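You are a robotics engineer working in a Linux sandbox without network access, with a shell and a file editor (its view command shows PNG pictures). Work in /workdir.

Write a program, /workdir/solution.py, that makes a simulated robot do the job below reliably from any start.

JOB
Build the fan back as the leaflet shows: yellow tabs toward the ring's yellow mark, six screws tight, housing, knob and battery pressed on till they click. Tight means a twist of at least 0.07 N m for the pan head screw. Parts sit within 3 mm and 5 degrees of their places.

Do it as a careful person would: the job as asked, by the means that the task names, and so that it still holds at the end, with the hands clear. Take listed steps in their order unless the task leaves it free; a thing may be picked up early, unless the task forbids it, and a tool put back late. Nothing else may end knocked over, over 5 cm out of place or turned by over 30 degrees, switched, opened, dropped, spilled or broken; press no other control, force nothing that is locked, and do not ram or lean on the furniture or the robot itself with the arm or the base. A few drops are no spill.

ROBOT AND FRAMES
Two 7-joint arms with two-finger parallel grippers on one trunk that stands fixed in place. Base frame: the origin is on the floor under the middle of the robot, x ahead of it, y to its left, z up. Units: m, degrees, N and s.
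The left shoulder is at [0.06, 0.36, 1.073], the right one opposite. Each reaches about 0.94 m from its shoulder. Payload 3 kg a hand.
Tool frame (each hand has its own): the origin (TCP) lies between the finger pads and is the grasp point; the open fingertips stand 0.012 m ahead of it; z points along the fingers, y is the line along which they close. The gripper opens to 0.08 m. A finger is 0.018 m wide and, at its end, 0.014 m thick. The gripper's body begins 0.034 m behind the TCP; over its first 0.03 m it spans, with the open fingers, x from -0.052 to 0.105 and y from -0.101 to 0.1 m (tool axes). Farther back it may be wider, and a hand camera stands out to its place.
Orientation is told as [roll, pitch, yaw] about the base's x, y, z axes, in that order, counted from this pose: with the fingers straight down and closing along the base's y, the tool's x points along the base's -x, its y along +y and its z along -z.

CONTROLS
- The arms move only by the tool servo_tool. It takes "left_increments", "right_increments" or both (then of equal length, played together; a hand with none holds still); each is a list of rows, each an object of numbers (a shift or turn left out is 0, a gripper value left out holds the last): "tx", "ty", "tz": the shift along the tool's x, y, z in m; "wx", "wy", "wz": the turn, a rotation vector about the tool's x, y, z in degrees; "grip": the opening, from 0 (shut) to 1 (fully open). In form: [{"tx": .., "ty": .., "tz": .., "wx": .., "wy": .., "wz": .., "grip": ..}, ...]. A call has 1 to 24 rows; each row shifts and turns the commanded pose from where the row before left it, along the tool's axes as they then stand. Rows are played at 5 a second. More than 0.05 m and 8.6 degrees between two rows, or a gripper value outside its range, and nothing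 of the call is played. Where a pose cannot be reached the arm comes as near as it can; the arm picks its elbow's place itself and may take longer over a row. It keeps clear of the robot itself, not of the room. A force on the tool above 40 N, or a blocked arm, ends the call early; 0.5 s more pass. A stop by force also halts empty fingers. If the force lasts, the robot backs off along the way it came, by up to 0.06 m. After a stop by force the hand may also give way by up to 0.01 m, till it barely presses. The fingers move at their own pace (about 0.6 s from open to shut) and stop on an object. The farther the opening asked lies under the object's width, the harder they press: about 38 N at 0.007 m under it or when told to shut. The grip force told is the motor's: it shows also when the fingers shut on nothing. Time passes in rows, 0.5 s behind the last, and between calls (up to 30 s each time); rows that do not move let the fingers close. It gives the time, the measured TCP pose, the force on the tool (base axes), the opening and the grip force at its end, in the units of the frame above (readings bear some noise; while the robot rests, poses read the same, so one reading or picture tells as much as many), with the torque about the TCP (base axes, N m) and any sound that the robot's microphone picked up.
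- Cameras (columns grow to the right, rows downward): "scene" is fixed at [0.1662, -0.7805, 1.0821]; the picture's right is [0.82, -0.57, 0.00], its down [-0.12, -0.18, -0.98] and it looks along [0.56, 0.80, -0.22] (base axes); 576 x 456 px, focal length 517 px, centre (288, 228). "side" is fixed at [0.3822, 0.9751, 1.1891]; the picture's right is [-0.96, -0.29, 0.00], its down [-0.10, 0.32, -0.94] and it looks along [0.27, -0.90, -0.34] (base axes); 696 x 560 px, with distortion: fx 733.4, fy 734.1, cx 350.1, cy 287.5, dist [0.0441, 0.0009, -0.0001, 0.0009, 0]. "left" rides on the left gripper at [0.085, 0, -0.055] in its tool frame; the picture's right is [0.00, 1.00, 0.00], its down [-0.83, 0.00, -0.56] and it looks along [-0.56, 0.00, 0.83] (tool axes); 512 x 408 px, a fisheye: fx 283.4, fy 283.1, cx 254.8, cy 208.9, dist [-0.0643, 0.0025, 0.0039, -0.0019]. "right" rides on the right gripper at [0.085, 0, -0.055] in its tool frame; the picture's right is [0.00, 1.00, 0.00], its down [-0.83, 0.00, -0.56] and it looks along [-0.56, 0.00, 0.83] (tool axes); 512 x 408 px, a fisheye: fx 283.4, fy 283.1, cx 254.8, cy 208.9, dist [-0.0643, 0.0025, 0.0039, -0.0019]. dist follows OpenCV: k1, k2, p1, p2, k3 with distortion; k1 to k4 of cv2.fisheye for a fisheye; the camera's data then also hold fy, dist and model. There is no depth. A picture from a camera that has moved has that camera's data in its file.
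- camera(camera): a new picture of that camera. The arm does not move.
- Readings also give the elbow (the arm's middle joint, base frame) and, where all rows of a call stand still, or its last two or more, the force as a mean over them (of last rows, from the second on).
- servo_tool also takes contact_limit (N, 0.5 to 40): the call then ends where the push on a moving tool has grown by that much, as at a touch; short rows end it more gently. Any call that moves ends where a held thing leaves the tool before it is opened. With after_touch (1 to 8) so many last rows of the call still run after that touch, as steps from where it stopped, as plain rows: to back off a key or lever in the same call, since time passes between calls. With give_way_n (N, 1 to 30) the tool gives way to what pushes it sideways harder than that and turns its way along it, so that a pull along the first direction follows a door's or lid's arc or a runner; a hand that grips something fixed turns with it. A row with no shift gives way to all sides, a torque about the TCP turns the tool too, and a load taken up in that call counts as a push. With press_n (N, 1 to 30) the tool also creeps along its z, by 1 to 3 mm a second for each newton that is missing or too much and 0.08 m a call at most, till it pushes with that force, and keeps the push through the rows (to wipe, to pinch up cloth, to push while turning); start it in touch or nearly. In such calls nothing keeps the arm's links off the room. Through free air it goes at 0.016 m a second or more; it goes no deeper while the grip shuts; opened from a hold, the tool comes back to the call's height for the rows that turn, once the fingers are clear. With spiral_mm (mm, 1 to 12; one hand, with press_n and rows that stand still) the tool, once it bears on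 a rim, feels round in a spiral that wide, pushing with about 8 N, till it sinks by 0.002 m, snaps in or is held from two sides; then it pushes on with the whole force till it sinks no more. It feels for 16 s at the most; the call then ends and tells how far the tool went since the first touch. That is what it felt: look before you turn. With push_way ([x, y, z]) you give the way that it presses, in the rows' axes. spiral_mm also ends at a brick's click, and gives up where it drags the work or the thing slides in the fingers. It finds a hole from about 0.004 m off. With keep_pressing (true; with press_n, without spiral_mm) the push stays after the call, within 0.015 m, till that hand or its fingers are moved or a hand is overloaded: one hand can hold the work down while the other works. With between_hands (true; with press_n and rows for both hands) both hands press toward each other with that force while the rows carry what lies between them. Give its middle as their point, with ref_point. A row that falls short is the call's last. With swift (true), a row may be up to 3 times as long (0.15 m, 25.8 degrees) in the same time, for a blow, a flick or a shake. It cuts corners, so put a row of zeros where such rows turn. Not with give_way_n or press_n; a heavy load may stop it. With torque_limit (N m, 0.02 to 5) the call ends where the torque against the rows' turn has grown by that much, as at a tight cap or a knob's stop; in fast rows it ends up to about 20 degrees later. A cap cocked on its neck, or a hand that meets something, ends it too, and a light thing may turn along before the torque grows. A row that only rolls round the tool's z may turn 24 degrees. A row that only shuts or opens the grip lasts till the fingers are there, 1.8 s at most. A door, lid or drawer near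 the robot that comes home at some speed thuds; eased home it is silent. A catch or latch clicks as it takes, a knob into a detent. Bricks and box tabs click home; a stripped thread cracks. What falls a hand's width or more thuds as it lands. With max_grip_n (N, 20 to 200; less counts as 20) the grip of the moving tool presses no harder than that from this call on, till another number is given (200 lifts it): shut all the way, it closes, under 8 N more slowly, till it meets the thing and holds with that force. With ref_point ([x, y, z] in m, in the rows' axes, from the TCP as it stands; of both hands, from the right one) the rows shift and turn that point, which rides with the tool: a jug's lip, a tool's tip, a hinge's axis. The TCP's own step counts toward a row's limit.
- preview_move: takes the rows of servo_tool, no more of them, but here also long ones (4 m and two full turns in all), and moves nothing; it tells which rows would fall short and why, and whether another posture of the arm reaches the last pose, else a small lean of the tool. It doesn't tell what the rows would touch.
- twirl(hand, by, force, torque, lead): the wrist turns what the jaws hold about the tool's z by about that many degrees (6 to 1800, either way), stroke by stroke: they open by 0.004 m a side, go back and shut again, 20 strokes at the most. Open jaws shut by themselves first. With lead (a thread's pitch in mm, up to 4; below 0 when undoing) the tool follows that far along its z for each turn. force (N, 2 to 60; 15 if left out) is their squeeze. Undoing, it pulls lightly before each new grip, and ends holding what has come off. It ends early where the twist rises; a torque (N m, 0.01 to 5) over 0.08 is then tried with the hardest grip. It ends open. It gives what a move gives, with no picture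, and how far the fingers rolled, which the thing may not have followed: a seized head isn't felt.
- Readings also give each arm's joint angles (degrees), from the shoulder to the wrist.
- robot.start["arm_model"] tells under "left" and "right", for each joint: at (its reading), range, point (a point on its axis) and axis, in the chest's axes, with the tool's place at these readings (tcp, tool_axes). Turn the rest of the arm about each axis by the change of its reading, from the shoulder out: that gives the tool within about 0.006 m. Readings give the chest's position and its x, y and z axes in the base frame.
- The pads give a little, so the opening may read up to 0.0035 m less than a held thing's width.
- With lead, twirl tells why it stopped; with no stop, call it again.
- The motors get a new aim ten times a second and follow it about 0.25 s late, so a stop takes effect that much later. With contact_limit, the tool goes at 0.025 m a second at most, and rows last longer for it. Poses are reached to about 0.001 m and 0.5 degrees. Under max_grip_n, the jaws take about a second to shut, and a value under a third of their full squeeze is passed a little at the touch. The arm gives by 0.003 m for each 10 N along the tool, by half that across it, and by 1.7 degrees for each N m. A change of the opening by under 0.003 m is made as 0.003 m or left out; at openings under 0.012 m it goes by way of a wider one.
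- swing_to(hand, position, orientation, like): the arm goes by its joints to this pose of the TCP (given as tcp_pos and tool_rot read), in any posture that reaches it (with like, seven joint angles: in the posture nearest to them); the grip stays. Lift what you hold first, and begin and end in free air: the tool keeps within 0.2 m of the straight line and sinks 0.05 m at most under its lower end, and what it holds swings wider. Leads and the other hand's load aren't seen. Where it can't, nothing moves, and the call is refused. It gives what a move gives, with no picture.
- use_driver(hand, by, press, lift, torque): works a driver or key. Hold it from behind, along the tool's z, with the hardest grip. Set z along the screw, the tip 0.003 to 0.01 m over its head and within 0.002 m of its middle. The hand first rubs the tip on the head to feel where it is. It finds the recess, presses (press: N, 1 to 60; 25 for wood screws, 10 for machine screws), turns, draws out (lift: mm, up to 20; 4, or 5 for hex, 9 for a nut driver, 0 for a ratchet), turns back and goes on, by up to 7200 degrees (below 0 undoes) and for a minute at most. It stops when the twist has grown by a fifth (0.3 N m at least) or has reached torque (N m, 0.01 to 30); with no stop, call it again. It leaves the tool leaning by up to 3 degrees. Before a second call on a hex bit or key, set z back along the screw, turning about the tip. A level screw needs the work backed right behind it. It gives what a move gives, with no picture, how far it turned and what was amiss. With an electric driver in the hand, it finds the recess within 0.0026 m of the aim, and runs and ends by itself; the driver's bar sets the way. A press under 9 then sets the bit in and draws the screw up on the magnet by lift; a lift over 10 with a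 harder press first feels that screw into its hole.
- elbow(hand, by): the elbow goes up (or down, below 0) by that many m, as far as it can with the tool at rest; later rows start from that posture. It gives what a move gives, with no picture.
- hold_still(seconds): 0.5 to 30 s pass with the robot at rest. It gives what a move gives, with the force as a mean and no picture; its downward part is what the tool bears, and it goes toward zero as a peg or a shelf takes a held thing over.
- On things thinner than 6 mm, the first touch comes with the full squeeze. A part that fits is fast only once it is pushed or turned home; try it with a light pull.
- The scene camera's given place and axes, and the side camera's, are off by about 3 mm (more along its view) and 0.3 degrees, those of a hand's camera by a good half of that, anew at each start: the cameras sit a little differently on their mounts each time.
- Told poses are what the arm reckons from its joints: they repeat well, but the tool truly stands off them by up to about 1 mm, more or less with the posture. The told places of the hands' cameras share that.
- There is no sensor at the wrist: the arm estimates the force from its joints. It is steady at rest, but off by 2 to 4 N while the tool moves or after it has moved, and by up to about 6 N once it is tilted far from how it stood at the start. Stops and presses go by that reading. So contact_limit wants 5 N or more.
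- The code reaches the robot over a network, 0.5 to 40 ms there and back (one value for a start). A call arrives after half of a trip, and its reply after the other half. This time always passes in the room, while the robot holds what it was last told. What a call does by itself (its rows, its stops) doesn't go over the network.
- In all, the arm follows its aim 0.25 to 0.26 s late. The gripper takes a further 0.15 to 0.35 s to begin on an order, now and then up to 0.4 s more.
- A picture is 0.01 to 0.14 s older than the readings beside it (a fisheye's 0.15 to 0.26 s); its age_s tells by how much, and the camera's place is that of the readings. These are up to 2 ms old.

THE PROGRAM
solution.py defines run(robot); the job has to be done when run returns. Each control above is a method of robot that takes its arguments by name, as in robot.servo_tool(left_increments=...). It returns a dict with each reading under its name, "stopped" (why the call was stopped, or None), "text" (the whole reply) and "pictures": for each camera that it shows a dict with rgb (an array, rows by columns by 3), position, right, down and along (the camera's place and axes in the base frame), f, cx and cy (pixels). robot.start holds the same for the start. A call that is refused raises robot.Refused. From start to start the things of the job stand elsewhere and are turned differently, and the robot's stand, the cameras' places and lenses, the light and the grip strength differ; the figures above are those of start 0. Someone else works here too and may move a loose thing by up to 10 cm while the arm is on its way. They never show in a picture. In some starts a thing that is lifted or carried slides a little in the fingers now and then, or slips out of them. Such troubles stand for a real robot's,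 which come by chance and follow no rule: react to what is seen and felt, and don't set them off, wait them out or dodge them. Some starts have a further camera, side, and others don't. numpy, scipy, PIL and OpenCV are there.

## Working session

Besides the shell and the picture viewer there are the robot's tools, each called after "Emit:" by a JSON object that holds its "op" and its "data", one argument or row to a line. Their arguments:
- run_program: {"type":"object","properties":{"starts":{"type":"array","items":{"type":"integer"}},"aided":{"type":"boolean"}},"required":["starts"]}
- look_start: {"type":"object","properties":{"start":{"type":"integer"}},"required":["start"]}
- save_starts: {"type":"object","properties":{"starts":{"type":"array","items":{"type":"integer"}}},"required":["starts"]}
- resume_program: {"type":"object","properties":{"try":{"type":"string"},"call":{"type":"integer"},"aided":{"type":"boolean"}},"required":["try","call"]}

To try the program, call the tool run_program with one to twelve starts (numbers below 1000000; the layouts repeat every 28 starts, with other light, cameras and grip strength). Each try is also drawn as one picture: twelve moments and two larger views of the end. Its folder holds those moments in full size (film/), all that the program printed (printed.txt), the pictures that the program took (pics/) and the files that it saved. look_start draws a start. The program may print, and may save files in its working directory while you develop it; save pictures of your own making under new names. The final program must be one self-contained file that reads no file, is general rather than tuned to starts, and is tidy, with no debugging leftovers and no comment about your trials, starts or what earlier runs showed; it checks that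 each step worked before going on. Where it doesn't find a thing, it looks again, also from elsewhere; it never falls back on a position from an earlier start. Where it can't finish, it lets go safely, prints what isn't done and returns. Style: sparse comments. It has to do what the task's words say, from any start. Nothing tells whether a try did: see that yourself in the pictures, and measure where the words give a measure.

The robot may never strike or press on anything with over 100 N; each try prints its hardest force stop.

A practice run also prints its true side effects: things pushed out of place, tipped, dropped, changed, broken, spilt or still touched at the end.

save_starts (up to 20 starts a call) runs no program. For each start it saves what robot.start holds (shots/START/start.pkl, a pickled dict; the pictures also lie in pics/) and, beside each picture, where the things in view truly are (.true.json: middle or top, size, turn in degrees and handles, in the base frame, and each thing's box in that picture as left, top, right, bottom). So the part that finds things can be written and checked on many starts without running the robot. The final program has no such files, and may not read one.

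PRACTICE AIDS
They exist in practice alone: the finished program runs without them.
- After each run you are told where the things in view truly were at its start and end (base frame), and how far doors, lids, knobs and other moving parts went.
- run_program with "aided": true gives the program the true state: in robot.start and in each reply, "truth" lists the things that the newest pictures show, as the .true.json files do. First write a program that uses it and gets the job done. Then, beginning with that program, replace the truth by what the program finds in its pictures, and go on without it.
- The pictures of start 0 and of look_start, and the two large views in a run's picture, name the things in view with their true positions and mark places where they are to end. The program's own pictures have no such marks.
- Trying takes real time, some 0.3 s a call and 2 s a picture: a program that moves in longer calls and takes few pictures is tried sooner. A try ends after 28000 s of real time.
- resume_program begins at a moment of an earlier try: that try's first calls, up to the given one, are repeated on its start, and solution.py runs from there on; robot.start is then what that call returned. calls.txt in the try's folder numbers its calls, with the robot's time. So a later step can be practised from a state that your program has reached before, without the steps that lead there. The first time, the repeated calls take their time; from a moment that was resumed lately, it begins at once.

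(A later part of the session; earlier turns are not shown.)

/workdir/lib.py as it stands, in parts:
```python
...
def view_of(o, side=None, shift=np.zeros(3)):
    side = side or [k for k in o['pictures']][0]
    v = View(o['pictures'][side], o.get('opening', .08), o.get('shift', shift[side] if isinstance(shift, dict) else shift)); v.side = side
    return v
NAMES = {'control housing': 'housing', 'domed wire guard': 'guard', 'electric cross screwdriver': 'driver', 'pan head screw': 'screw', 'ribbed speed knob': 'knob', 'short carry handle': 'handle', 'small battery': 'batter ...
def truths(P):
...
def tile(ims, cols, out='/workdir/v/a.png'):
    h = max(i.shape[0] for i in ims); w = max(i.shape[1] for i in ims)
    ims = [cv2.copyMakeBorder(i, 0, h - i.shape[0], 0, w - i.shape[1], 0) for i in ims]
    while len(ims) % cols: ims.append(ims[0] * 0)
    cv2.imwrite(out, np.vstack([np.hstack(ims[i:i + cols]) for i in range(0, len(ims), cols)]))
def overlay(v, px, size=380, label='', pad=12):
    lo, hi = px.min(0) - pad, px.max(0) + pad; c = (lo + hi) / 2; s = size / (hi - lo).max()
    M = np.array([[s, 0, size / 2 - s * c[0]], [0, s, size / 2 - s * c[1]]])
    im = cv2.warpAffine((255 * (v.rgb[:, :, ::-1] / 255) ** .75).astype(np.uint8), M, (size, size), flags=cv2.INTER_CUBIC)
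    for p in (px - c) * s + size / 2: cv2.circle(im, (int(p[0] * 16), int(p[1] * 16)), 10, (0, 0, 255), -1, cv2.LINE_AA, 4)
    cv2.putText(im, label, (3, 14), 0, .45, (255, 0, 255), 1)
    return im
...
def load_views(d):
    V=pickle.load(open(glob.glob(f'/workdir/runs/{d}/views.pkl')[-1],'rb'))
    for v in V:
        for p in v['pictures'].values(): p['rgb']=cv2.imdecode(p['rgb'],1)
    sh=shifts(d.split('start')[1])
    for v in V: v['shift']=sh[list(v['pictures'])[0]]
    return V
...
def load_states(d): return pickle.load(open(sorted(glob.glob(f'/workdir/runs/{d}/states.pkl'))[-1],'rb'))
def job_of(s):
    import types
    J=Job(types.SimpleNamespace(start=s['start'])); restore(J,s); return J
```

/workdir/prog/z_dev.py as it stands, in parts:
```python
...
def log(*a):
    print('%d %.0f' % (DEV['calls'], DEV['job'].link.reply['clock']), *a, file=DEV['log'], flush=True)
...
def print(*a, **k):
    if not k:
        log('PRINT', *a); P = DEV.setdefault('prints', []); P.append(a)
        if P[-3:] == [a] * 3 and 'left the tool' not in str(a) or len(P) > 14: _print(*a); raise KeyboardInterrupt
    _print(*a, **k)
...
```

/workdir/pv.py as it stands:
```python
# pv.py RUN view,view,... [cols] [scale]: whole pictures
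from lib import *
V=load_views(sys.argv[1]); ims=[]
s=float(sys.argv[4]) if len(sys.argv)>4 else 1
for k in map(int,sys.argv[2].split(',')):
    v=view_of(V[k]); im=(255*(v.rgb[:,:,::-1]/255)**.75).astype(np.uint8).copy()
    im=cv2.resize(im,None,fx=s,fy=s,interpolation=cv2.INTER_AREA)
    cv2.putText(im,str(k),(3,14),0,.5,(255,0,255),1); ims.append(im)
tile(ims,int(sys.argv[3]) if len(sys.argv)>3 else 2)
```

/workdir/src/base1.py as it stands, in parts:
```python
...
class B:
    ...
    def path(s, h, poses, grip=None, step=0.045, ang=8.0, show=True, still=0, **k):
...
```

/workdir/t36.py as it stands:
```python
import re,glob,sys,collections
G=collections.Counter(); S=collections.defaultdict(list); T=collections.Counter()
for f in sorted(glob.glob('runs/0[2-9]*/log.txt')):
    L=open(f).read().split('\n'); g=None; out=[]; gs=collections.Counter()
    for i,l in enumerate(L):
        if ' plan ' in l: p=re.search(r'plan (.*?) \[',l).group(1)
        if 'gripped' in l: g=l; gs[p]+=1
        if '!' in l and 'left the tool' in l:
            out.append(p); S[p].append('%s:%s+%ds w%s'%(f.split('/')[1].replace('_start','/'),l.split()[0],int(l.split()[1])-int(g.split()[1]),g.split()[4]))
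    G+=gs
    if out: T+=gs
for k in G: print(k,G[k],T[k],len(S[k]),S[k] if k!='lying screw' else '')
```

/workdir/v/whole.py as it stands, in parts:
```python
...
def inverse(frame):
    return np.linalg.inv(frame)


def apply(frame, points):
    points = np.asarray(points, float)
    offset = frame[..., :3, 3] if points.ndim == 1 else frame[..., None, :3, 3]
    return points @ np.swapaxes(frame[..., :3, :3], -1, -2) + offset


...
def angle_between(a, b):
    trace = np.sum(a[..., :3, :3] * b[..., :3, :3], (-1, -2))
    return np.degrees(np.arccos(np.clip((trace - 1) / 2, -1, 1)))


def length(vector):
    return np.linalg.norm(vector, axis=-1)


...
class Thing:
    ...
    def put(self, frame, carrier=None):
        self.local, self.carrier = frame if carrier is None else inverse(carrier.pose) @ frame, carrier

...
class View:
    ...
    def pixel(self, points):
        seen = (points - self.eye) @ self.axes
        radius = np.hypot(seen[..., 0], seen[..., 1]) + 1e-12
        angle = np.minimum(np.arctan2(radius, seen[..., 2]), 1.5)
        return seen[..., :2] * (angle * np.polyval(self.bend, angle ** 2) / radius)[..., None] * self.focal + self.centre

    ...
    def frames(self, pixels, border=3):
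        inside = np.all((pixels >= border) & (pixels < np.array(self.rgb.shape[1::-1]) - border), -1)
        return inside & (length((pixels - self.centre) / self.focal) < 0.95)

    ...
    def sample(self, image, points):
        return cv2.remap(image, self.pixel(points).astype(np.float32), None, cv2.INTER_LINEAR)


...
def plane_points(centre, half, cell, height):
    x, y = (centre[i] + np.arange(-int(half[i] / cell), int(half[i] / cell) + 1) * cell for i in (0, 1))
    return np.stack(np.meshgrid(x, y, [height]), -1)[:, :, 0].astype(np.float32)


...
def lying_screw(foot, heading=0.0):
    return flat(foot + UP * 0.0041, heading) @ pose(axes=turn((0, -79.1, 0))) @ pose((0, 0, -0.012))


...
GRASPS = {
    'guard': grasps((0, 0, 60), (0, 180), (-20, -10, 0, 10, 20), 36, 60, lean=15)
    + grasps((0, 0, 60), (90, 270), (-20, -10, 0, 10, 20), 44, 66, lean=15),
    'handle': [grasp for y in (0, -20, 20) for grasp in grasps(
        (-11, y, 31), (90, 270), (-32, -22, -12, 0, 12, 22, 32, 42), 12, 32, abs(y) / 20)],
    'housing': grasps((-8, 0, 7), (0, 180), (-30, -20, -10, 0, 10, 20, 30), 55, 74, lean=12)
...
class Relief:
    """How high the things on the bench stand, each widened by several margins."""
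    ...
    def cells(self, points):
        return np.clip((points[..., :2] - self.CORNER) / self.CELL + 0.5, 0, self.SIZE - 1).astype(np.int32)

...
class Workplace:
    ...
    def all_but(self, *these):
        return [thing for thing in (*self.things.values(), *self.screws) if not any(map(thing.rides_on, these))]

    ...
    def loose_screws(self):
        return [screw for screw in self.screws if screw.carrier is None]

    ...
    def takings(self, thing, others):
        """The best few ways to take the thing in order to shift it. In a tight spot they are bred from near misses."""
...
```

```bash
cd /workdir && export OMP_NUM_THREADS=1 OPENBLAS_NUM_THREADS=1; cat > at.py <<'E'
# at.py RUN:x,y,z[:pad] ...: nearest views of a true position
from lib import *
ims=[]
for a in sys.argv[1:]:
    d,p,*pad=a.split(':'); p=np.array(eval(p)); V=load_views(d); out=[]
    for i,o in enumerate(V):
        T=[t for t in o['truth'] if t['name'] in NAMES and length(np.array(t['centre'])-p)<.004]
        if T:
            v=view_of(o); px=v.pixel(p)
            if v.frames(px,20): out.append((length(v.eye-p),i,v,T[0]))
    out.sort(key=lambda x:x[0]); seen=[]
    print(d,out[0][3])
    for dist,i,v,t in out:
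        if all(length(v.eye-e)>.03 for e in seen) and len(seen)<4:
            seen.append(v.eye); ims.append(overlay(v,v.pixel(p[None]+[[0,0,.02]]),300,'v%d %.2f'%(i,dist),int(pad[0]) if pad else 55))
    while len(ims)%4: ims.append(ims[0]*0)
tile(ims,4)
E
python3 at.py 040_start154:.727,-.066,.772:90 040_start144:.714,.192,.792:50 040_start161:.841,-.193,.754:90; ./lg 040_start144 622 660; ./lg 040_start161 1000 1175 | cut -c1-130
```

```text
040_start154 {'name': 'control housing', 'centre': [0.727, -0.066, 0.772], 'size': [0.11, 0.056, 0.033], 'yaw': -96.0, 'tilt': 161, 'foot_top_z': [0.747, 0.797]}
040_start144 {'name': 'pan head screw', 'centre': [0.714, 0.192, 0.792], 'size': [0.009, 0.009, 0.018], 'yaw': 152.0, 'tilt': 0, 'foot_top_z': [0.783, 0.801]}
040_start161 {'name': 'pan head screw', 'centre': [0.841, -0.193, 0.753], 'size': [0.009, 0.009, 0.018], 'yaw': -176.0, 'tilt': 80, 'foot_top_z': [0.746, 0.761]}
622 plan standing screw [711.5 8 783.5] left 3.4 direct [0 -15 45]
622 route via 1
625 swung off [7 0 -7 0 0 0 0] .5
627 route via 1
633 see guard v61 .69 [-1.3 -.2 0] .2 err [.5 .7 0] 
643 gripped w 7.9 z .3 err [.9 .6 -.8] 
651 see guard v62 .57 [-.1 .1 0] -.6 err [1.6 1.6 0] yaw .6 
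651 see guard v62 .84 [0 -.1 0] 0 err [1.6 1.7 0] yaw .6 
655 brought [-.3 .3 10] F [2 0 0] w 7.3 err [1.9 -1.4 -1.5] tilt 7 [0 -15 -46]
656 ! stopped in row 9 (left hand): the held thing left the tool
656 PRINT seat_screw: stopped in row 9 (left hand): the held thing left the tool
1002 brought [.2 -.1 11.9] F [-2 -1 -1] w 42 [-.7 -.6 .1] ax [.02 0 -10008.4] [0 -30 0]
1003 sunk [.3 .1 -1.1] F [-4 0 4] w 42 [-.8 .2 .1] ax [.02 0 -10008.4] 
1017 brought [.6 -.5 68.5] F [-3 -2 -2] w 42 [-.9 -.7 .5] ax [.01 0 -10299.2] [0 -30 0]
1019 sunk [.6 .2 0] F [-3 -2 4] w 42 [-1.8 -.4 0] ax [.02 0 -10299.2] 
1060 PRINT seat_screw: no grasp suits the screw
1063 swung off [10 0 -10 0 -1 0 1] 1.1
1099 STEP seat_screw ((-.07 .045 .0723) None)
1099 plan driver [730.3 -232.8 756] right 0 direct [0 -30 0]
1106 see stand v114 .76 [-.5 -.1 0] .1 [.73 .76 .7]
1112 gripped w 42 z .2 [-1.4 .4 -.2] ax [.02 0 -10325]
1124 brought [.7 1.2 11.9] F [-4 1 -4] w 42 [-.5 .7 .1] ax [.02 -.01 -10325] [0 -30 0]
1125 sunk [1.1 1 -1] F [-5 -2 0] w 42 [-.9 -.1 0] ax [.03 -.01 -10325] 
1132 brought [-.3 -.3 67.5] F [-2 0 -2] w 42 [-.5 .1 .5] ax [.03 0 -10325] [0 -30 0]
1134 sunk [.4 .4 .2] F [-6 1 6] w 42 [-1.1 -.6 -.2] ax [.03 0 -10330.2] 
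1174 PRINT seat_screw: no grasp suits the screw
```

View /workdir/v/a.png

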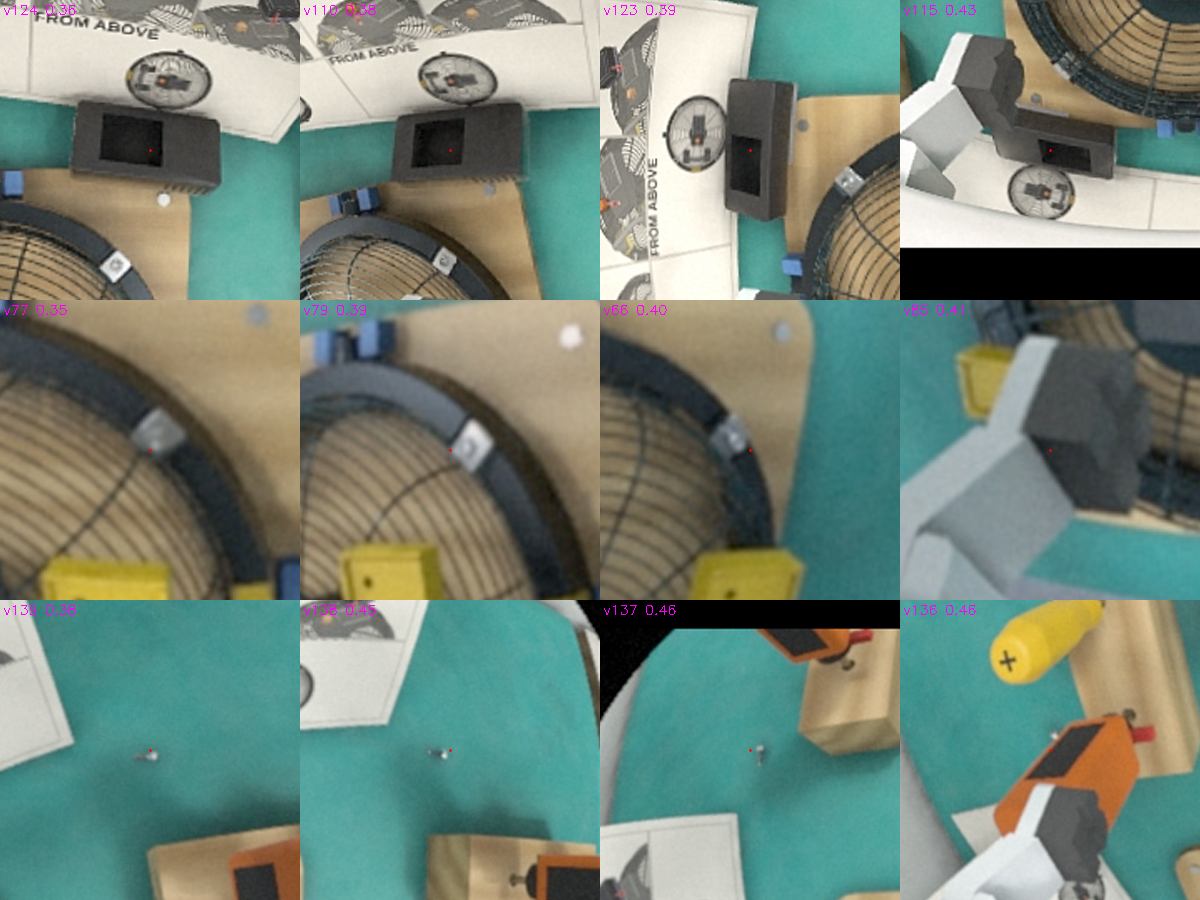

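```bash
cd /workdir && ./lg 040_start161 70 86 | cut -c1-130; ./lg 040_start161 455 560 | cut -c1-130; grep "  screws " runs/040_start161/log.txt | cut -c1-230
```

```text
74 see screw v16 .93 [-1.5 2.3 0] 2.5 err [.7 -2.1 .5] tilt 79 [.93 .77 .63]
84 ! stopped in row 1 (right hand): the force on the tool passed its limit at 40 N 
84 PRINT stand_screw_ahead: stopped in row 1 (right hand): the force on the tool passed its limit at 40 N 
455 sunk [.3 .1 3.3] F [0 -2 2] w 12 err [3.1 .3 -3.3] yaw -.3 tilt 2 
457 plan lying screw [764 -146 751.8] right 8.2 detour [0 30 110]
466 see screw v45 .96 [-1 -1.2 0] -1.5 err [-.6 -.8 .5] tilt 79 [.96 .82 .67]
474 gripped w 3 z 1.9 err [-6.5 -3.3 -1.6] tilt 87
474 PRINT stand_screw_ahead: the grasp on the screw failed
515 STEP stand_screw_ahead ()
515 plan lying screw [759.2 -147.1 751.8] right 11.2 detour [0 30 102]
520 see screw v54 .00 [.93 .8 .7]
520 PRINT stand_screw_ahead: the screw is not where it should be
560 STEP stand_screw_ahead ()
560 plan lying screw [440.7 -237.8 751.8] right 3.7 detour [0 4 78]
69 76   screws [(0.95, 'l', 435, -245), (0.94, 'l', 663, -173), (0.93, 'l', 485, -123), (0.92, 'l', 509, -160), (0.92, 'l', 771, -142), (0.88, 'i', 456, -63)]
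126 163   screws [(0.95, 'l', 435, -245), (0.94, 'l', 663, -172), (0.93, 'l', 488, -120), (0.93, 'l', 509, -159), (0.91, 'l', 770, -140), (0.89, 'i', 457, -61)]
515 712   screws [(0.95, 'l', 435, -245), (0.93, 'l', 768, -145)]
560 792   screws [(0.94, 'l', 435, -245), (0.93, 'l', 864, -171)]
1060 1586   screws [(0.91, 'l', 861, -180), (0.82, 'l', 768, 70)]
1099 1650   screws [(0.92, 'l', 860, -177)]
1174 1768   screws [(0.92, 'l', 848, -192)]
1213 1836   screws [(0.93, 'l', 849, -192)]
1291 1962   screws [(0.93, 'l', 842, -191), (0.78, 'l', 446, 184)]
```

```bash
cd /workdir && sed -n '1,281p' prog/a_geom.py
```

```text
"""Builds the fan back: guard, four screws, handle, two screws, housing, knob and battery."""
from collections import namedtuple
from contextlib import suppress
from functools import cached_property, lru_cache
from itertools import pairwise, product

import cv2
import numpy as np
from scipy import ndimage
from scipy.optimize import minimize
from scipy.spatial import ConvexHull
from scipy.spatial.transform import Rotation

BENCH = 0.75
UP = np.array([0.0, 0.0, 1.0])
FINGERS_DOWN = np.diag([-1.0, 1.0, -1.0])


class Setback(Exception):
    """A step went wrong and may be tried again."""


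class NoGrasp(Setback):
    """A thing cannot be taken where it is thought to lie."""


class NoRoom(Setback):
    """There is no free way to a pose."""


class Refusal(Setback):
    """The robot did not accept a call."""


class GiveUp(Exception):
    """The job cannot be finished."""


# Poses are 4 x 4 matrices, lengths metres, angles degrees.

def pose(place=(0, 0, 0), axes=np.eye(3)):
    result = np.eye(4)
    result[:3, :3], result[:3, 3] = axes, place
    return result


def turn(vector):
    return Rotation.from_rotvec(vector, degrees=True).as_matrix()


def flat(place, yaw=0.0):
    return pose(place, turn(UP * yaw))


def tool_axes(yaw, pitch=0.0, roll=0.0):
    return Rotation.from_euler('xyz', [roll, pitch, yaw], degrees=True).as_matrix() @ FINGERS_DOWN


def tool_angles(tool):
    return Rotation.from_matrix(tool[..., :3, :3] @ FINGERS_DOWN).as_euler('xyz', degrees=True)


def inverse(frame):
    return np.linalg.inv(frame)


def apply(frame, points):
    points = np.asarray(points, float)
    offset = frame[..., :3, 3] if points.ndim == 1 else frame[..., None, :3, 3]
    return points @ np.swapaxes(frame[..., :3, :3], -1, -2) + offset


def shifted(frame, by):
    result = np.array(frame)
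    result[..., :3, 3] += by
    return result


def at_height(frame, height):
    result = np.array(frame)
    result[..., 2, 3] = height
    return result


def swivelled(frame, point, vector):
    return pose(point, turn(vector)) @ pose(-np.asarray(point)) @ frame


def yaw_of(frame):
    return np.degrees(np.arctan2(frame[..., 1, 0], frame[..., 0, 0]))


def levelled(frame, height):
    return flat([*frame[:2, 3], height], yaw_of(frame))


def angle_between(a, b):
    trace = np.sum(a[..., :3, :3] * b[..., :3, :3], (-1, -2))
    return np.degrees(np.arccos(np.clip((trace - 1) / 2, -1, 1)))


def length(vector):
    return np.linalg.norm(vector, axis=-1)


def apart(a, b):
    return length(a[..., :3, 3] - b[..., :3, 3])


def wrap(angle, period=360.0):
    return (angle + period / 2) % period - period / 2


# Weights on log(r, g, b) that rise from a solid's surroundings to the solid.
ANY = (0.0, 0.0, 0.0)
DARK = (-0.33, -0.34, -0.33)
LIGHT = (0.33, 0.34, 0.33)
WARM = (1.4, -0.7, -0.7)
YELLOW = (0.9, 0.5, -1.0)
BLUE = (-0.3, -1.3, 1.8)
STEEL = (-0.3, 0.0, 1.2)


class Solid:
    """A convex piece. Its outline is looked for in pictures if it has a tone."""

    def __init__(self, points, tone=None, opaque=True):
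        self.points, self.tone, self.opaque = np.array(points, float), tone, opaque
        hull = ConvexHull(self.points)
        self.planes = np.unique(hull.equations.round(6), axis=0)
        edges = [(np.delete(hull.simplices[i], k), (i, j))
                 for i, row in enumerate(hull.neighbors) for k, j in enumerate(row)
                 if i < j and hull.equations[i, :3] @ hull.equations[j, :3] < 0.9999]
        self.ends = self.points[[ends for ends, _ in edges]]
        self.sides = hull.equations[[list(sides) for _, sides in edges]]

    def moved(self, frame):
        return Solid(apply(frame, self.points), self.tone, self.opaque)

    def distance(self, points):
        return (points @ self.planes[:, :3].T + self.planes[:, 3]).max(-1)

    def outline(self, eye):
        facing = self.sides @ np.append(eye, 1) > 0
        return self.ends[facing[:, 0] != facing[:, 1]]

    def hides(self, points, eye, margin):
        start = points @ self.planes[:, :3].T + self.planes[:, 3] - margin
        slope = (eye - points) @ self.planes[:, :3].T + 1e-12
        crossing = -start / slope
        return np.where(slope < 0, crossing, 0).max(1) < np.where(slope > 0, crossing, 1).min(1)


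# The builders below take millimetres.

def box(x, y, z, tone=None, corner=0.0):
    outline = [(x[i] - np.sign(i - .5) * corner * (1 - np.cos(a)), y[j] - np.sign(j - .5) * corner * (1 - np.sin(a)))
               for i in (0, 1) for j in (0, 1) for a in np.radians([0, 45, 90])]
    return Solid(np.array([(*point, level) for point in outline for level in z]) / 1000, tone)


def lathe(profile, tone=None, at=(0, 0), facets=20, opaque=True):
    angles = np.arange(facets) * 2 * np.pi / facets
    points = [(at[0] + r * np.cos(a), at[1] + r * np.sin(a), z) for z, r in profile for a in angles]
    return Solid(np.array(points) / 1000, tone, opaque)


def bore(x, y, z, radius, tone=DARK):
    return lathe([(z + .25, radius), (z + .3, radius)], tone, (x, y), 12)


def rod(a, b, radius, tone=None):
    ball = np.array([v / length(v) for v in np.array(list(product((-1, 0, 1), repeat=3))) if v.any()]) * radius
    return Solid(np.vstack([ball + a, ball + b]) / 1000, tone)


def arc(radii, angles, z, tone=None):
    points = [(r * np.cos(a), r * np.sin(a), level) for r in radii for a in np.radians(angles) for level in z]
    return Solid(np.array(points) / 1000, tone)


def round_about(solids, yaws):
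    return [solid.moved(flat((0, 0, 0), yaw)) for yaw in yaws for solid in solids]


def handle_half(side):
    y = 45 * side
    return [box((-19.5, 19.5), (y - 9, y + 9), (0, 2.3), ANY, 2), box((-19, -3), (y - 8, y + 8), (2, 10), ANY),
            bore(10, y, 2.3, 2.6, ANY), rod((-11, y, 8), (-11, y, 22), 6.2, ANY),
            rod((-11, y, 22), (-11, 41 * side, 33.5), 6.2, ANY),
            rod((-11, 41 * side, 33.5), (-11, 34 * side, 39), 6.2, ANY)]


# Each thing's frame has its origin under its middle. In the fan's parts, -x points to the yellow mark.
BLOCK_HOLES = [(x, y, 20) for x in (-15, 15) for y in (-30, 0, 30)]
SHAPES = {
    'block': [box((-30, 30), (-45, 45), (0, 20), BLUE, 2), *(bore(*hole, 2.15) for hole in BLOCK_HOLES)],
    'stand': [box((-35, 35), (-95, 95), (0, 70), WARM), bore(0, 42, 70, 4.5), lathe([(70, 3), (100, 3)], at=(0, -42)),
              lathe([(100, 11), (165, 15), (188, 14), (196, 8)], YELLOW, (0, -42))],
    'driver': [Solid(np.vstack([box((-21, 21), (-21, 21), (116, 215), corner=5).points,
                                box((-17, 17), (-17, 17), (114, 220), corner=4).points]), WARM),
               lathe([(86, 9), (114, 19)]), box((-30.8, 20), (-4, 4), (98, 106), WARM), lathe([(0, .6), (5, 2.7), (86, 2.7)], ANY)],
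    'jig': [box((-156, 156), (-156, 156), (0, 12), corner=25),
            *round_about([box((139, 155), (-24, 24), (12, 29)), lathe([(12, 9), (16, 9)], at=(135, 135))],
                         (0, 90, 180, 270))],
    'ring': [*(arc((122, 138), (a, a + 7.5), (0, 27), DARK) for a in np.arange(0, 360, 7.5)),
             arc((123.5, 136.5), (172, 188), (27.3, 27.5), YELLOW),
             *round_about([box((122, 138), y, (27, 31)) for y in ((-12, -9), (9, 12))], (45, 135, 225, 315))],
    'guard': [lathe([(0, 120.5), (20, 120.5), (40, 115), (58.2, 98)], facets=48, opaque=False),
              lathe([(57, 36), (58.5, 36)], ANY, facets=32), box((-22, 22), (-18, 18), (58.9, 73.3), ANY),
              *(box((-103.3, -56.7), (y - 12.7, y + 12.7), (55, 74), YELLOW) for y in (-45, 45)),
              *round_about([box((119.7, 138), (-7.8, 7.8), (5, 6.5), STEEL), bore(130, 0, 6.5, 2.65)],
                           (45, 135, 225, 315))],
    'handle': [*handle_half(1), *handle_half(-1), rod((-11, -34, 39), (-11, 34, 39), 6.2, ANY)],
    'housing': [box((-53.5, 53.5), (-27.5, 27.5), (0, 24), ANY, 4),
                lathe([(24.4, 3), (31, 3), (33, 1.5)], LIGHT, (-36, 0), 12),
                *(box(x, (-25, 25), (24.4, 33), ANY) for x in ((-11, -6.5), (48.5, 53))),
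                *(box((-11, 53), y, (24.4, 33), ANY) for y in ((-25, -20.5), (20.5, 25))),
                *(box((13, 29), (y - 1.3, y + 1.3), (24.4, 24.6), LIGHT) for y in (-10, 0, 10))],
    'knob': [lathe([(0, 11.6), (17, 11.6)], WARM)],
    'battery': [box((-27, 27), (-20, 20), (0, 8), ANY), box((-32.5, 32.5), (-25.5, 25.5), (8, 18), ANY, 4),
                box((-31, 31), (-24, 24), (18, 43.5), ANY, 4)],
    'screw': [lathe([(0, 1.9), (12, 1.9)], ANY, facets=12), lathe([(12, 4.1), (16, 4.1), (18, 2.7)], ANY, facets=12)],
}
DRIVER_SEAT = pose((0, 0.042, 0.006))
SHAPES['full stand'] = SHAPES['stand'] + [solid.moved(DRIVER_SEAT) for solid in SHAPES['driver']]


@lru_cache
def finger_solids(opening):
    half = opening * 500
    return round_about([box((-9, 9), (half, half + 13.5), (-8, 12)),
                        box((-10.5, 10.5), (half + 2, half + 25), (-34, -8))], (0, 180))


HAND_SOLIDS = [
    Solid([(x * s, y * t, z) for x, y, z in [(.02, .102, -.034), (.031, .104, -.075), (.031, .1, -.102)]
           for s in (-1, 1) for t in (-1, 1)]),
    box((-53, -20), (-17, 17), (-80, -41)), box((76, 113), (-16, 16), (-82, -46)),
    rod((30, 0, -105), (95, 0, -64), 9), lathe([(-100, 46), (-295, 46)], facets=12),
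    box((-46, 46), (-100, 100), (-145, -105), corner=40),
]


def surface_points(solids, spacing):
    points = []
    for solid in solids:
        for a, b, c in solid.points[ConvexHull(solid.points).simplices]:
            n = int(2 * max(length(a - b), length(b - c), length(c - a)) / spacing) + 1
            i, j = np.triu_indices(n + 1)
            points.append(a + np.outer(i, b - a) / n + np.outer(n - j, c - a) / n)
    points = np.vstack([solid.points for solid in solids] + points)
    return points[np.unique(np.round(points / spacing), axis=0, return_index=True)[1]]


def radius_of(solids):
    return max(length(solid.points[:, :2]).max() for solid in solids)


class Thing:
    """Something on the bench. With a carrier (a hand or another thing), `local` is its pose in that."""

    def __init__(self, kind, local, solids=None):
        self.kind, self.local, self.carrier = kind, local, None
        self.solids = SHAPES[kind] if solids is None else solids

    @property
    def pose(self):
        return self.local if self.carrier is None else self.carrier.pose @ self.local

    @property
    def place(self):
        return self.pose[:3, 3]

    def put(self, frame, carrier=None):
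        self.local, self.carrier = frame if carrier is None else inverse(carrier.pose) @ frame, carrier

    def rides_on(self, other):
        if isinstance(self.carrier, Thing) and self.carrier.rides_on(other):
            return True
        return other is not None and other in (self, self.carrier)
```

```bash
cd /workdir && export OMP_NUM_THREADS=1 OPENBLAS_NUM_THREADS=1; cat > t37.py <<'E'
from lib import *
S=load_states('040_start161'); s=[s for s in S['states'] if s['calls']==1099][0]; J=job_of(s)
sc=J.loose_screws()[0]; print(sc.place)
R=Relief(J.all_but(sc)); im=cv2.applyColorMap(np.uint8(np.clip((R.layers[0]-.75)/.27,0,1)**.5*255),cv2.COLORMAP_VIRIDIS)
t=time.time()
for x in np.arange(.62,.95,.03):
  for y in np.arange(-.45,.0,.04):
    sc.put(lying_screw(np.array([x,y,.75]),30))
    c=R.cells(np.array([x,y]))
    if R.layers[2][c[0],c[1]]>.751: continue
    k=J.takings(sc,J.all_but(sc))[0].cost
    cv2.circle(im,(int(c[1]),int(c[0])),5,(0,0,255) if k>20 else (0,255,255) if k>5 else (0,255,0),-1)
print(time.time()-t)
cv2.imwrite('v/a.png',im[200:750,150:900][::-1,::-1])
E
timeout 550 python3 t37.py
```

```text
[ 0.85272215 -0.17263731  0.75183085]
327.82378792762756
```

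View /workdir/v/a.png

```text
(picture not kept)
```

```bash
cd /workdir && export OMP_NUM_THREADS=1 OPENBLAS_NUM_THREADS=1
cat > t38.py <<'E'
import re,glob,collections,numpy as np
D=collections.defaultdict(list)
for f in sorted(glob.glob('runs/0[34]*/log.txt')):
    for l in open(f):
        m=re.search(r'  find (.*?) (\[.*)',l)
        if m:
            r=eval(m.group(2)); s,k=max(r,key=lambda x:x[0]+.3*x[1]); D[m.group(1)].append((s,k))
for k,v in D.items():
    v=np.array(sorted(v)); print(k,len(v),'low',v[:14].tolist(),'med',np.median(v,0))
E
python3 t38.py; grep -h likeness runs/0[34]*/log.txt | awk '{print $4}' | sort -n | tail -22 | tr '\n' ' '; grep -h "heard" runs/040*/log.txt | sed -E 's/^[0-9]+ [0-9]+ +//; s/[0-9.]+/N/g' | cut -c1-200 | sort | uniq -c | sort -rn | head; cat ed.py
```

```text
housing 210 low [[0.4, 0.65], [0.4, 0.65], [0.4, 0.65], [0.41, 0.66], [0.41, 0.66], [0.42, 0.66], [0.61, 0.67], [0.62, 0.6], [0.62, 0.67], [0.62, 0.68], [0.63, 0.48], [0.63, 0.48], [0.63, 0.49], [0.63, 0.49]] med [0.68 0.62]
battery 209 low [[0.68, 0.6], [0.68, 0.6], [0.68, 0.6], [0.68, 0.61], [0.69, 0.59], [0.69, 0.59], [0.69, 0.61], [0.7, 0.54], [0.7, 0.54], [0.7, 0.55], [0.7, 0.55], [0.7, 0.55], [0.7, 0.55], [0.7, 0.6]] med [0.74 0.61]
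handle 168 low [[0.59, 0.23], [0.59, 0.24], [0.59, 0.25], [0.59, 0.25], [0.6, 0.24], [0.67, 0.59], [0.67, 0.62], [0.67, 0.66], [0.68, 0.36], [0.68, 0.62], [0.68, 0.63], [0.68, 0.64], [0.68, 0.64], [0.68, 0.66]] med [0.71 0.65]
knob 208 low [[0.75, 0.8], [0.77, 0.8], [0.78, 0.8], [0.78, 0.8], [0.79, 0.78], [0.8, 0.78], [0.8, 0.79], [0.81, 0.81], [0.82, 0.78], [0.82, 0.79], [0.83, 0.75], [0.83, 0.77], [0.83, 0.79], [0.83, 0.81]] med [0.86 0.81]
ring 50 low [[0.61, 0.54], [0.62, 0.52], [0.63, 0.45], [0.64, 0.44], [0.65, 0.46], [0.65, 0.51], [0.65, 0.53], [0.65, 0.54], [0.65, 0.55], [0.65, 0.56], [0.66, 0.48], [0.66, 0.49], [0.66, 0.51], [0.66, 0.52]] med [0.68 0.52]
full stand 50 low [[0.68, 0.3], [0.69, 0.35], [0.69, 0.36], [0.69, 0.39], [0.7, 0.37], [0.7, 0.38], [0.7, 0.38], [0.7, 0.41], [0.71, 0.37], [0.71, 0.38], [0.71, 0.38], [0.71, 0.38], [0.71, 0.38], [0.71, 0.38]] med [0.73 0.38]
block 50 low [[0.65, 0.64], [0.66, 0.67], [0.66, 0.71], [0.67, 0.76], [0.68, 0.69], [0.68, 0.71], [0.68, 0.73], [0.68, 0.75], [0.69, 0.63], [0.69, 0.69], [0.69, 0.69], [0.69, 0.71], [0.69, 0.72], [0.69, 0.73]] med [0.71 0.7 ]
guard 109 low [[0.54, 0.57], [0.55, 0.45], [0.55, 0.46], [0.56, 0.45], [0.56, 0.46], [0.56, 0.46], [0.56, 0.48], [0.56, 0.48], [0.57, 0.46], [0.57, 0.46], [0.57, 0.51], [0.57, 0.51], [0.57, 0.58], [0.58, 0.46]] med [0.61 0.47]
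0.29 0.3 0.34 0.34 0.34 0.35 0.38 0.41 0.44 0.49 0.49 0.49 0.5 0.52 0.52 0.61 0.75 0.76 0.89 0.9 0.94 0.94      64 ! heard: click
     22 ! heard: snap / stopped in row N (right hand): it sank and bears again, or is held from two sides
      2 ! heard: thud / stopped (right hand): the held thing left the tool
      1 ! heard: snap / stopped in row N (left hand): it sank and bears again, or is held from two sides
      1 ! heard: snap
import glob
def rep(old,new,count=1):
    hits=[f for f in glob.glob('/workdir/prog/*.py') if old in open(f).read()]
    assert len(hits)==1,(hits,old[:80]); s=open(hits[0]).read(); assert count==0 or s.count(old)==count,(s.count(old),old[:80])
    open(hits[0],'w').write(s.replace(old,new))
def fn(head,new):
    """replace the def/class that starts with `head` (incl. indent)"""
    hits=[f for f in glob.glob('/workdir/prog/[a-y]*.py') if '\n'+head in open(f).read()]
    assert len(hits)==1,(hits,head); L=open(hits[0]).read().split('\n')
    i=[k for k,l in enumerate(L) if l.startswith(head)]; assert len(i)==1,head; i=i[0]; ind=len(head)-len(head.lstrip()); j=i+1
    while j<len(L) and (not L[j].strip() or len(L[j])-len(L[j].lstrip())>ind): j+=1
    e=j
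    while not L[e-1].strip(): e-=1
    L[i:(e if new else j)]=new.strip('\n').split('\n') if new else []
    open(hits[0],'w').write('\n'.join(L).rstrip('\n')+'\n')
```

```bash
cd /workdir && export OMP_NUM_THREADS=1 OPENBLAS_NUM_THREADS=1; cat > t39.py <<'E'
from lib import *
import os
G=GRASPS['driver'][0].after
P=np.vstack([plane_points((-0.008, side), (0.016, 0.012), 0.001, 0) for side in (-0.02, 0.02)])
def patch(v,pts):
    l=v.sample(v.log.mean(2),pts); return (cv2.GaussianBlur(l,(0,0),1)-cv2.GaussianBlur(l,(0,0),5)).ravel()
out=[]
for d in sorted(glob.glob('runs/03[3567]_*')+glob.glob('runs/040_*')):
    d=d[5:]
    if not os.path.exists(f'runs/{d}/views.pkl'): continue
    V=load_views(d)
    for i in range(len(V)-1):
        if abs(V[i]['opening']-.042)<.001 and abs(V[i+1]['opening']-.042)<.001:
            a,b=view_of(V[i]),view_of(V[i+1]); m=(b.tool-a.tool)[:3,3]
            if .012<m[2]<.025 and length(m[:2])<.006 and angle_between(a.tool,b.tool)<4:
                pa,pb=(apply(v.tool@inverse(G),P) for v in (a,b))
                T=[t for t in V[i+1]['truth'] if t['name']=='domed wire guard']
                out.append((round(np.corrcoef(patch(a,pa),patch(b,pb))[0,1],2),round(np.corrcoef(patch(a,pa),patch(b,pa))[0,1],2),d,i,T and (T[0]['centre'][2],T[0]['tilt']),int(b.pixel(pa)[...,1].min())))
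out.sort(key=lambda o:o[1]-o[0]); print(len(out))
for o in out[:14]+out[len(out)//2:][:1]: print(*o)
E
timeout 550 python3 t39.py
```

```text
121
0.81 -0.02 040_start156 82 (0.83, 3) -4
0.15 -0.25 040_start143 69 (0.822, 0) -4
0.16 -0.23 035_start4 91 (0.822, 0) -5
0.38 -0.01 037_start113 72 (0.822, 0) -4
0.54 0.15 040_start150 66 (0.822, 0) -2
0.35 -0.01 035_start4 78 (0.822, 0) -5
0.51 0.15 036_start91 76 (0.822, 0) -3
0.04 -0.32 040_start150 63 (0.822, 0) -4
0.34 0.01 040_start160 52 (0.822, 0) -3
0.47 0.14 040_start143 72 (0.822, 0) -4
0.31 -0.01 037_start113 56 (0.822, 0) -6
0.27 -0.04 040_start150 50 (0.822, 0) -4
0.07 -0.22 036_start103 109 (0.822, 0) -4
0.44 0.16 035_start4 81 (0.822, 0) -5
0.21 0.22 040_start152 79 (0.822, 0) -4
```

```bash
cd /workdir && export OMP_NUM_THREADS=1 OPENBLAS_NUM_THREADS=1; sed -i 's/plane_points((-0.008, side), (0.016, 0.012)/plane_points((-0.018, side), (0.014, 0.012)/; s/out.sort(key=lambda o:o\[1\]-o\[0\])/out.sort(key=lambda o:-o[0])/; s/(cv2.GaussianBlur(l,(0,0),1)-cv2.GaussianBlur(l,(0,0),5))/(l-cv2.GaussianBlur(l,(0,0),4))/' t39.py; timeout 550 python3 t39.py; grep -h -B1 -A1 "likeness 0.[6-7]" runs/0[34]*/log.txt | cut -c1-150
```

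```text
121
0.99 -0.07 040_start149 96 (0.822, 0) -9
0.99 -0.09 040_start150 53 (0.822, 0) -10
0.99 -0.15 040_start150 105 (0.822, 0) -14
0.99 -0.13 040_start150 107 (0.822, 0) -14
0.99 -0.14 040_start156 82 (0.83, 3) -12
0.98 -0.21 035_start4 78 (0.822, 0) -13
0.98 -0.19 035_start4 81 (0.822, 0) -13
0.98 -0.03 036_start103 99 (0.822, 0) -8
0.98 -0.18 036_start91 76 (0.822, 0) -12
0.98 -0.14 037_start112 50 (0.822, 0) -10
0.98 -0.13 037_start112 63 (0.822, 0) -10
0.98 -0.2 037_start113 69 (0.822, 0) -14
0.98 -0.12 037_start135 67 (0.822, 0) -11
0.98 -0.11 037_start135 73 (0.822, 0) -9
0.97 -0.13 040_start156 79 (0.822, 0) -10
903 1440   driven [0.4, 0.8, -2.6] F [0.0, 1.0, 9.0] [-0.54, 0.3, 0.31] w 41.9 ['tiperr [-5.4, -0.3, 0.1] ax [0.01, 0.0, -10118.7]'] 
910 1445   likeness 0.61 -6.0
910 1445 STEP return_driver ()
--
876 1262   driven [0.8, 1.0, -3.1] F [-1.0, -2.0, 12.0] [-0.18, -0.02, 0.67] w 41.9 ['tiperr [-2.3, -1.5, 0.6] ax [-0.01, 0.0, -5090.8]'] 
883 1267   likeness 0.76 -2.0
883 1267 STEP return_driver ()
--
948 1266   driven [0.2, 1.1, -2.4] F [-1.0, -0.0, 11.0] [-0.42, -0.03, 0.9] w 41.9 ['tiperr [-0.6, 0.6, -0.1] ax [0.0, 0.0, -5056.6]'] 
955 1271   likeness 0.75 -10.0
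963 1278   likeness 0.03 -5.0
```

```bash
cd /workdir && export OMP_NUM_THREADS=1 OPENBLAS_NUM_THREADS=1; sed -i 's/plane_points((-0.018, side), (0.014, 0.012)/plane_points((0.008, side), (0.016, 0.012)/' t39.py; timeout 550 python3 t39.py | head -9
```

```text
121
0.77 -0.01 040_start156 82 (0.83, 3) 11
0.56 0.78 040_start150 53 (0.822, 0) 14
0.49 0.89 040_start150 66 (0.822, 0) 13
0.46 0.88 037_start112 63 (0.822, 0) 14
0.43 0.84 036_start91 76 (0.822, 0) 12
0.43 0.55 040_start161 89 (0.822, 0) 12
0.4 0.85 035_start19 76 (0.822, 0) 14
0.4 0.6 037_start117 60 (0.822, 0) 10
```

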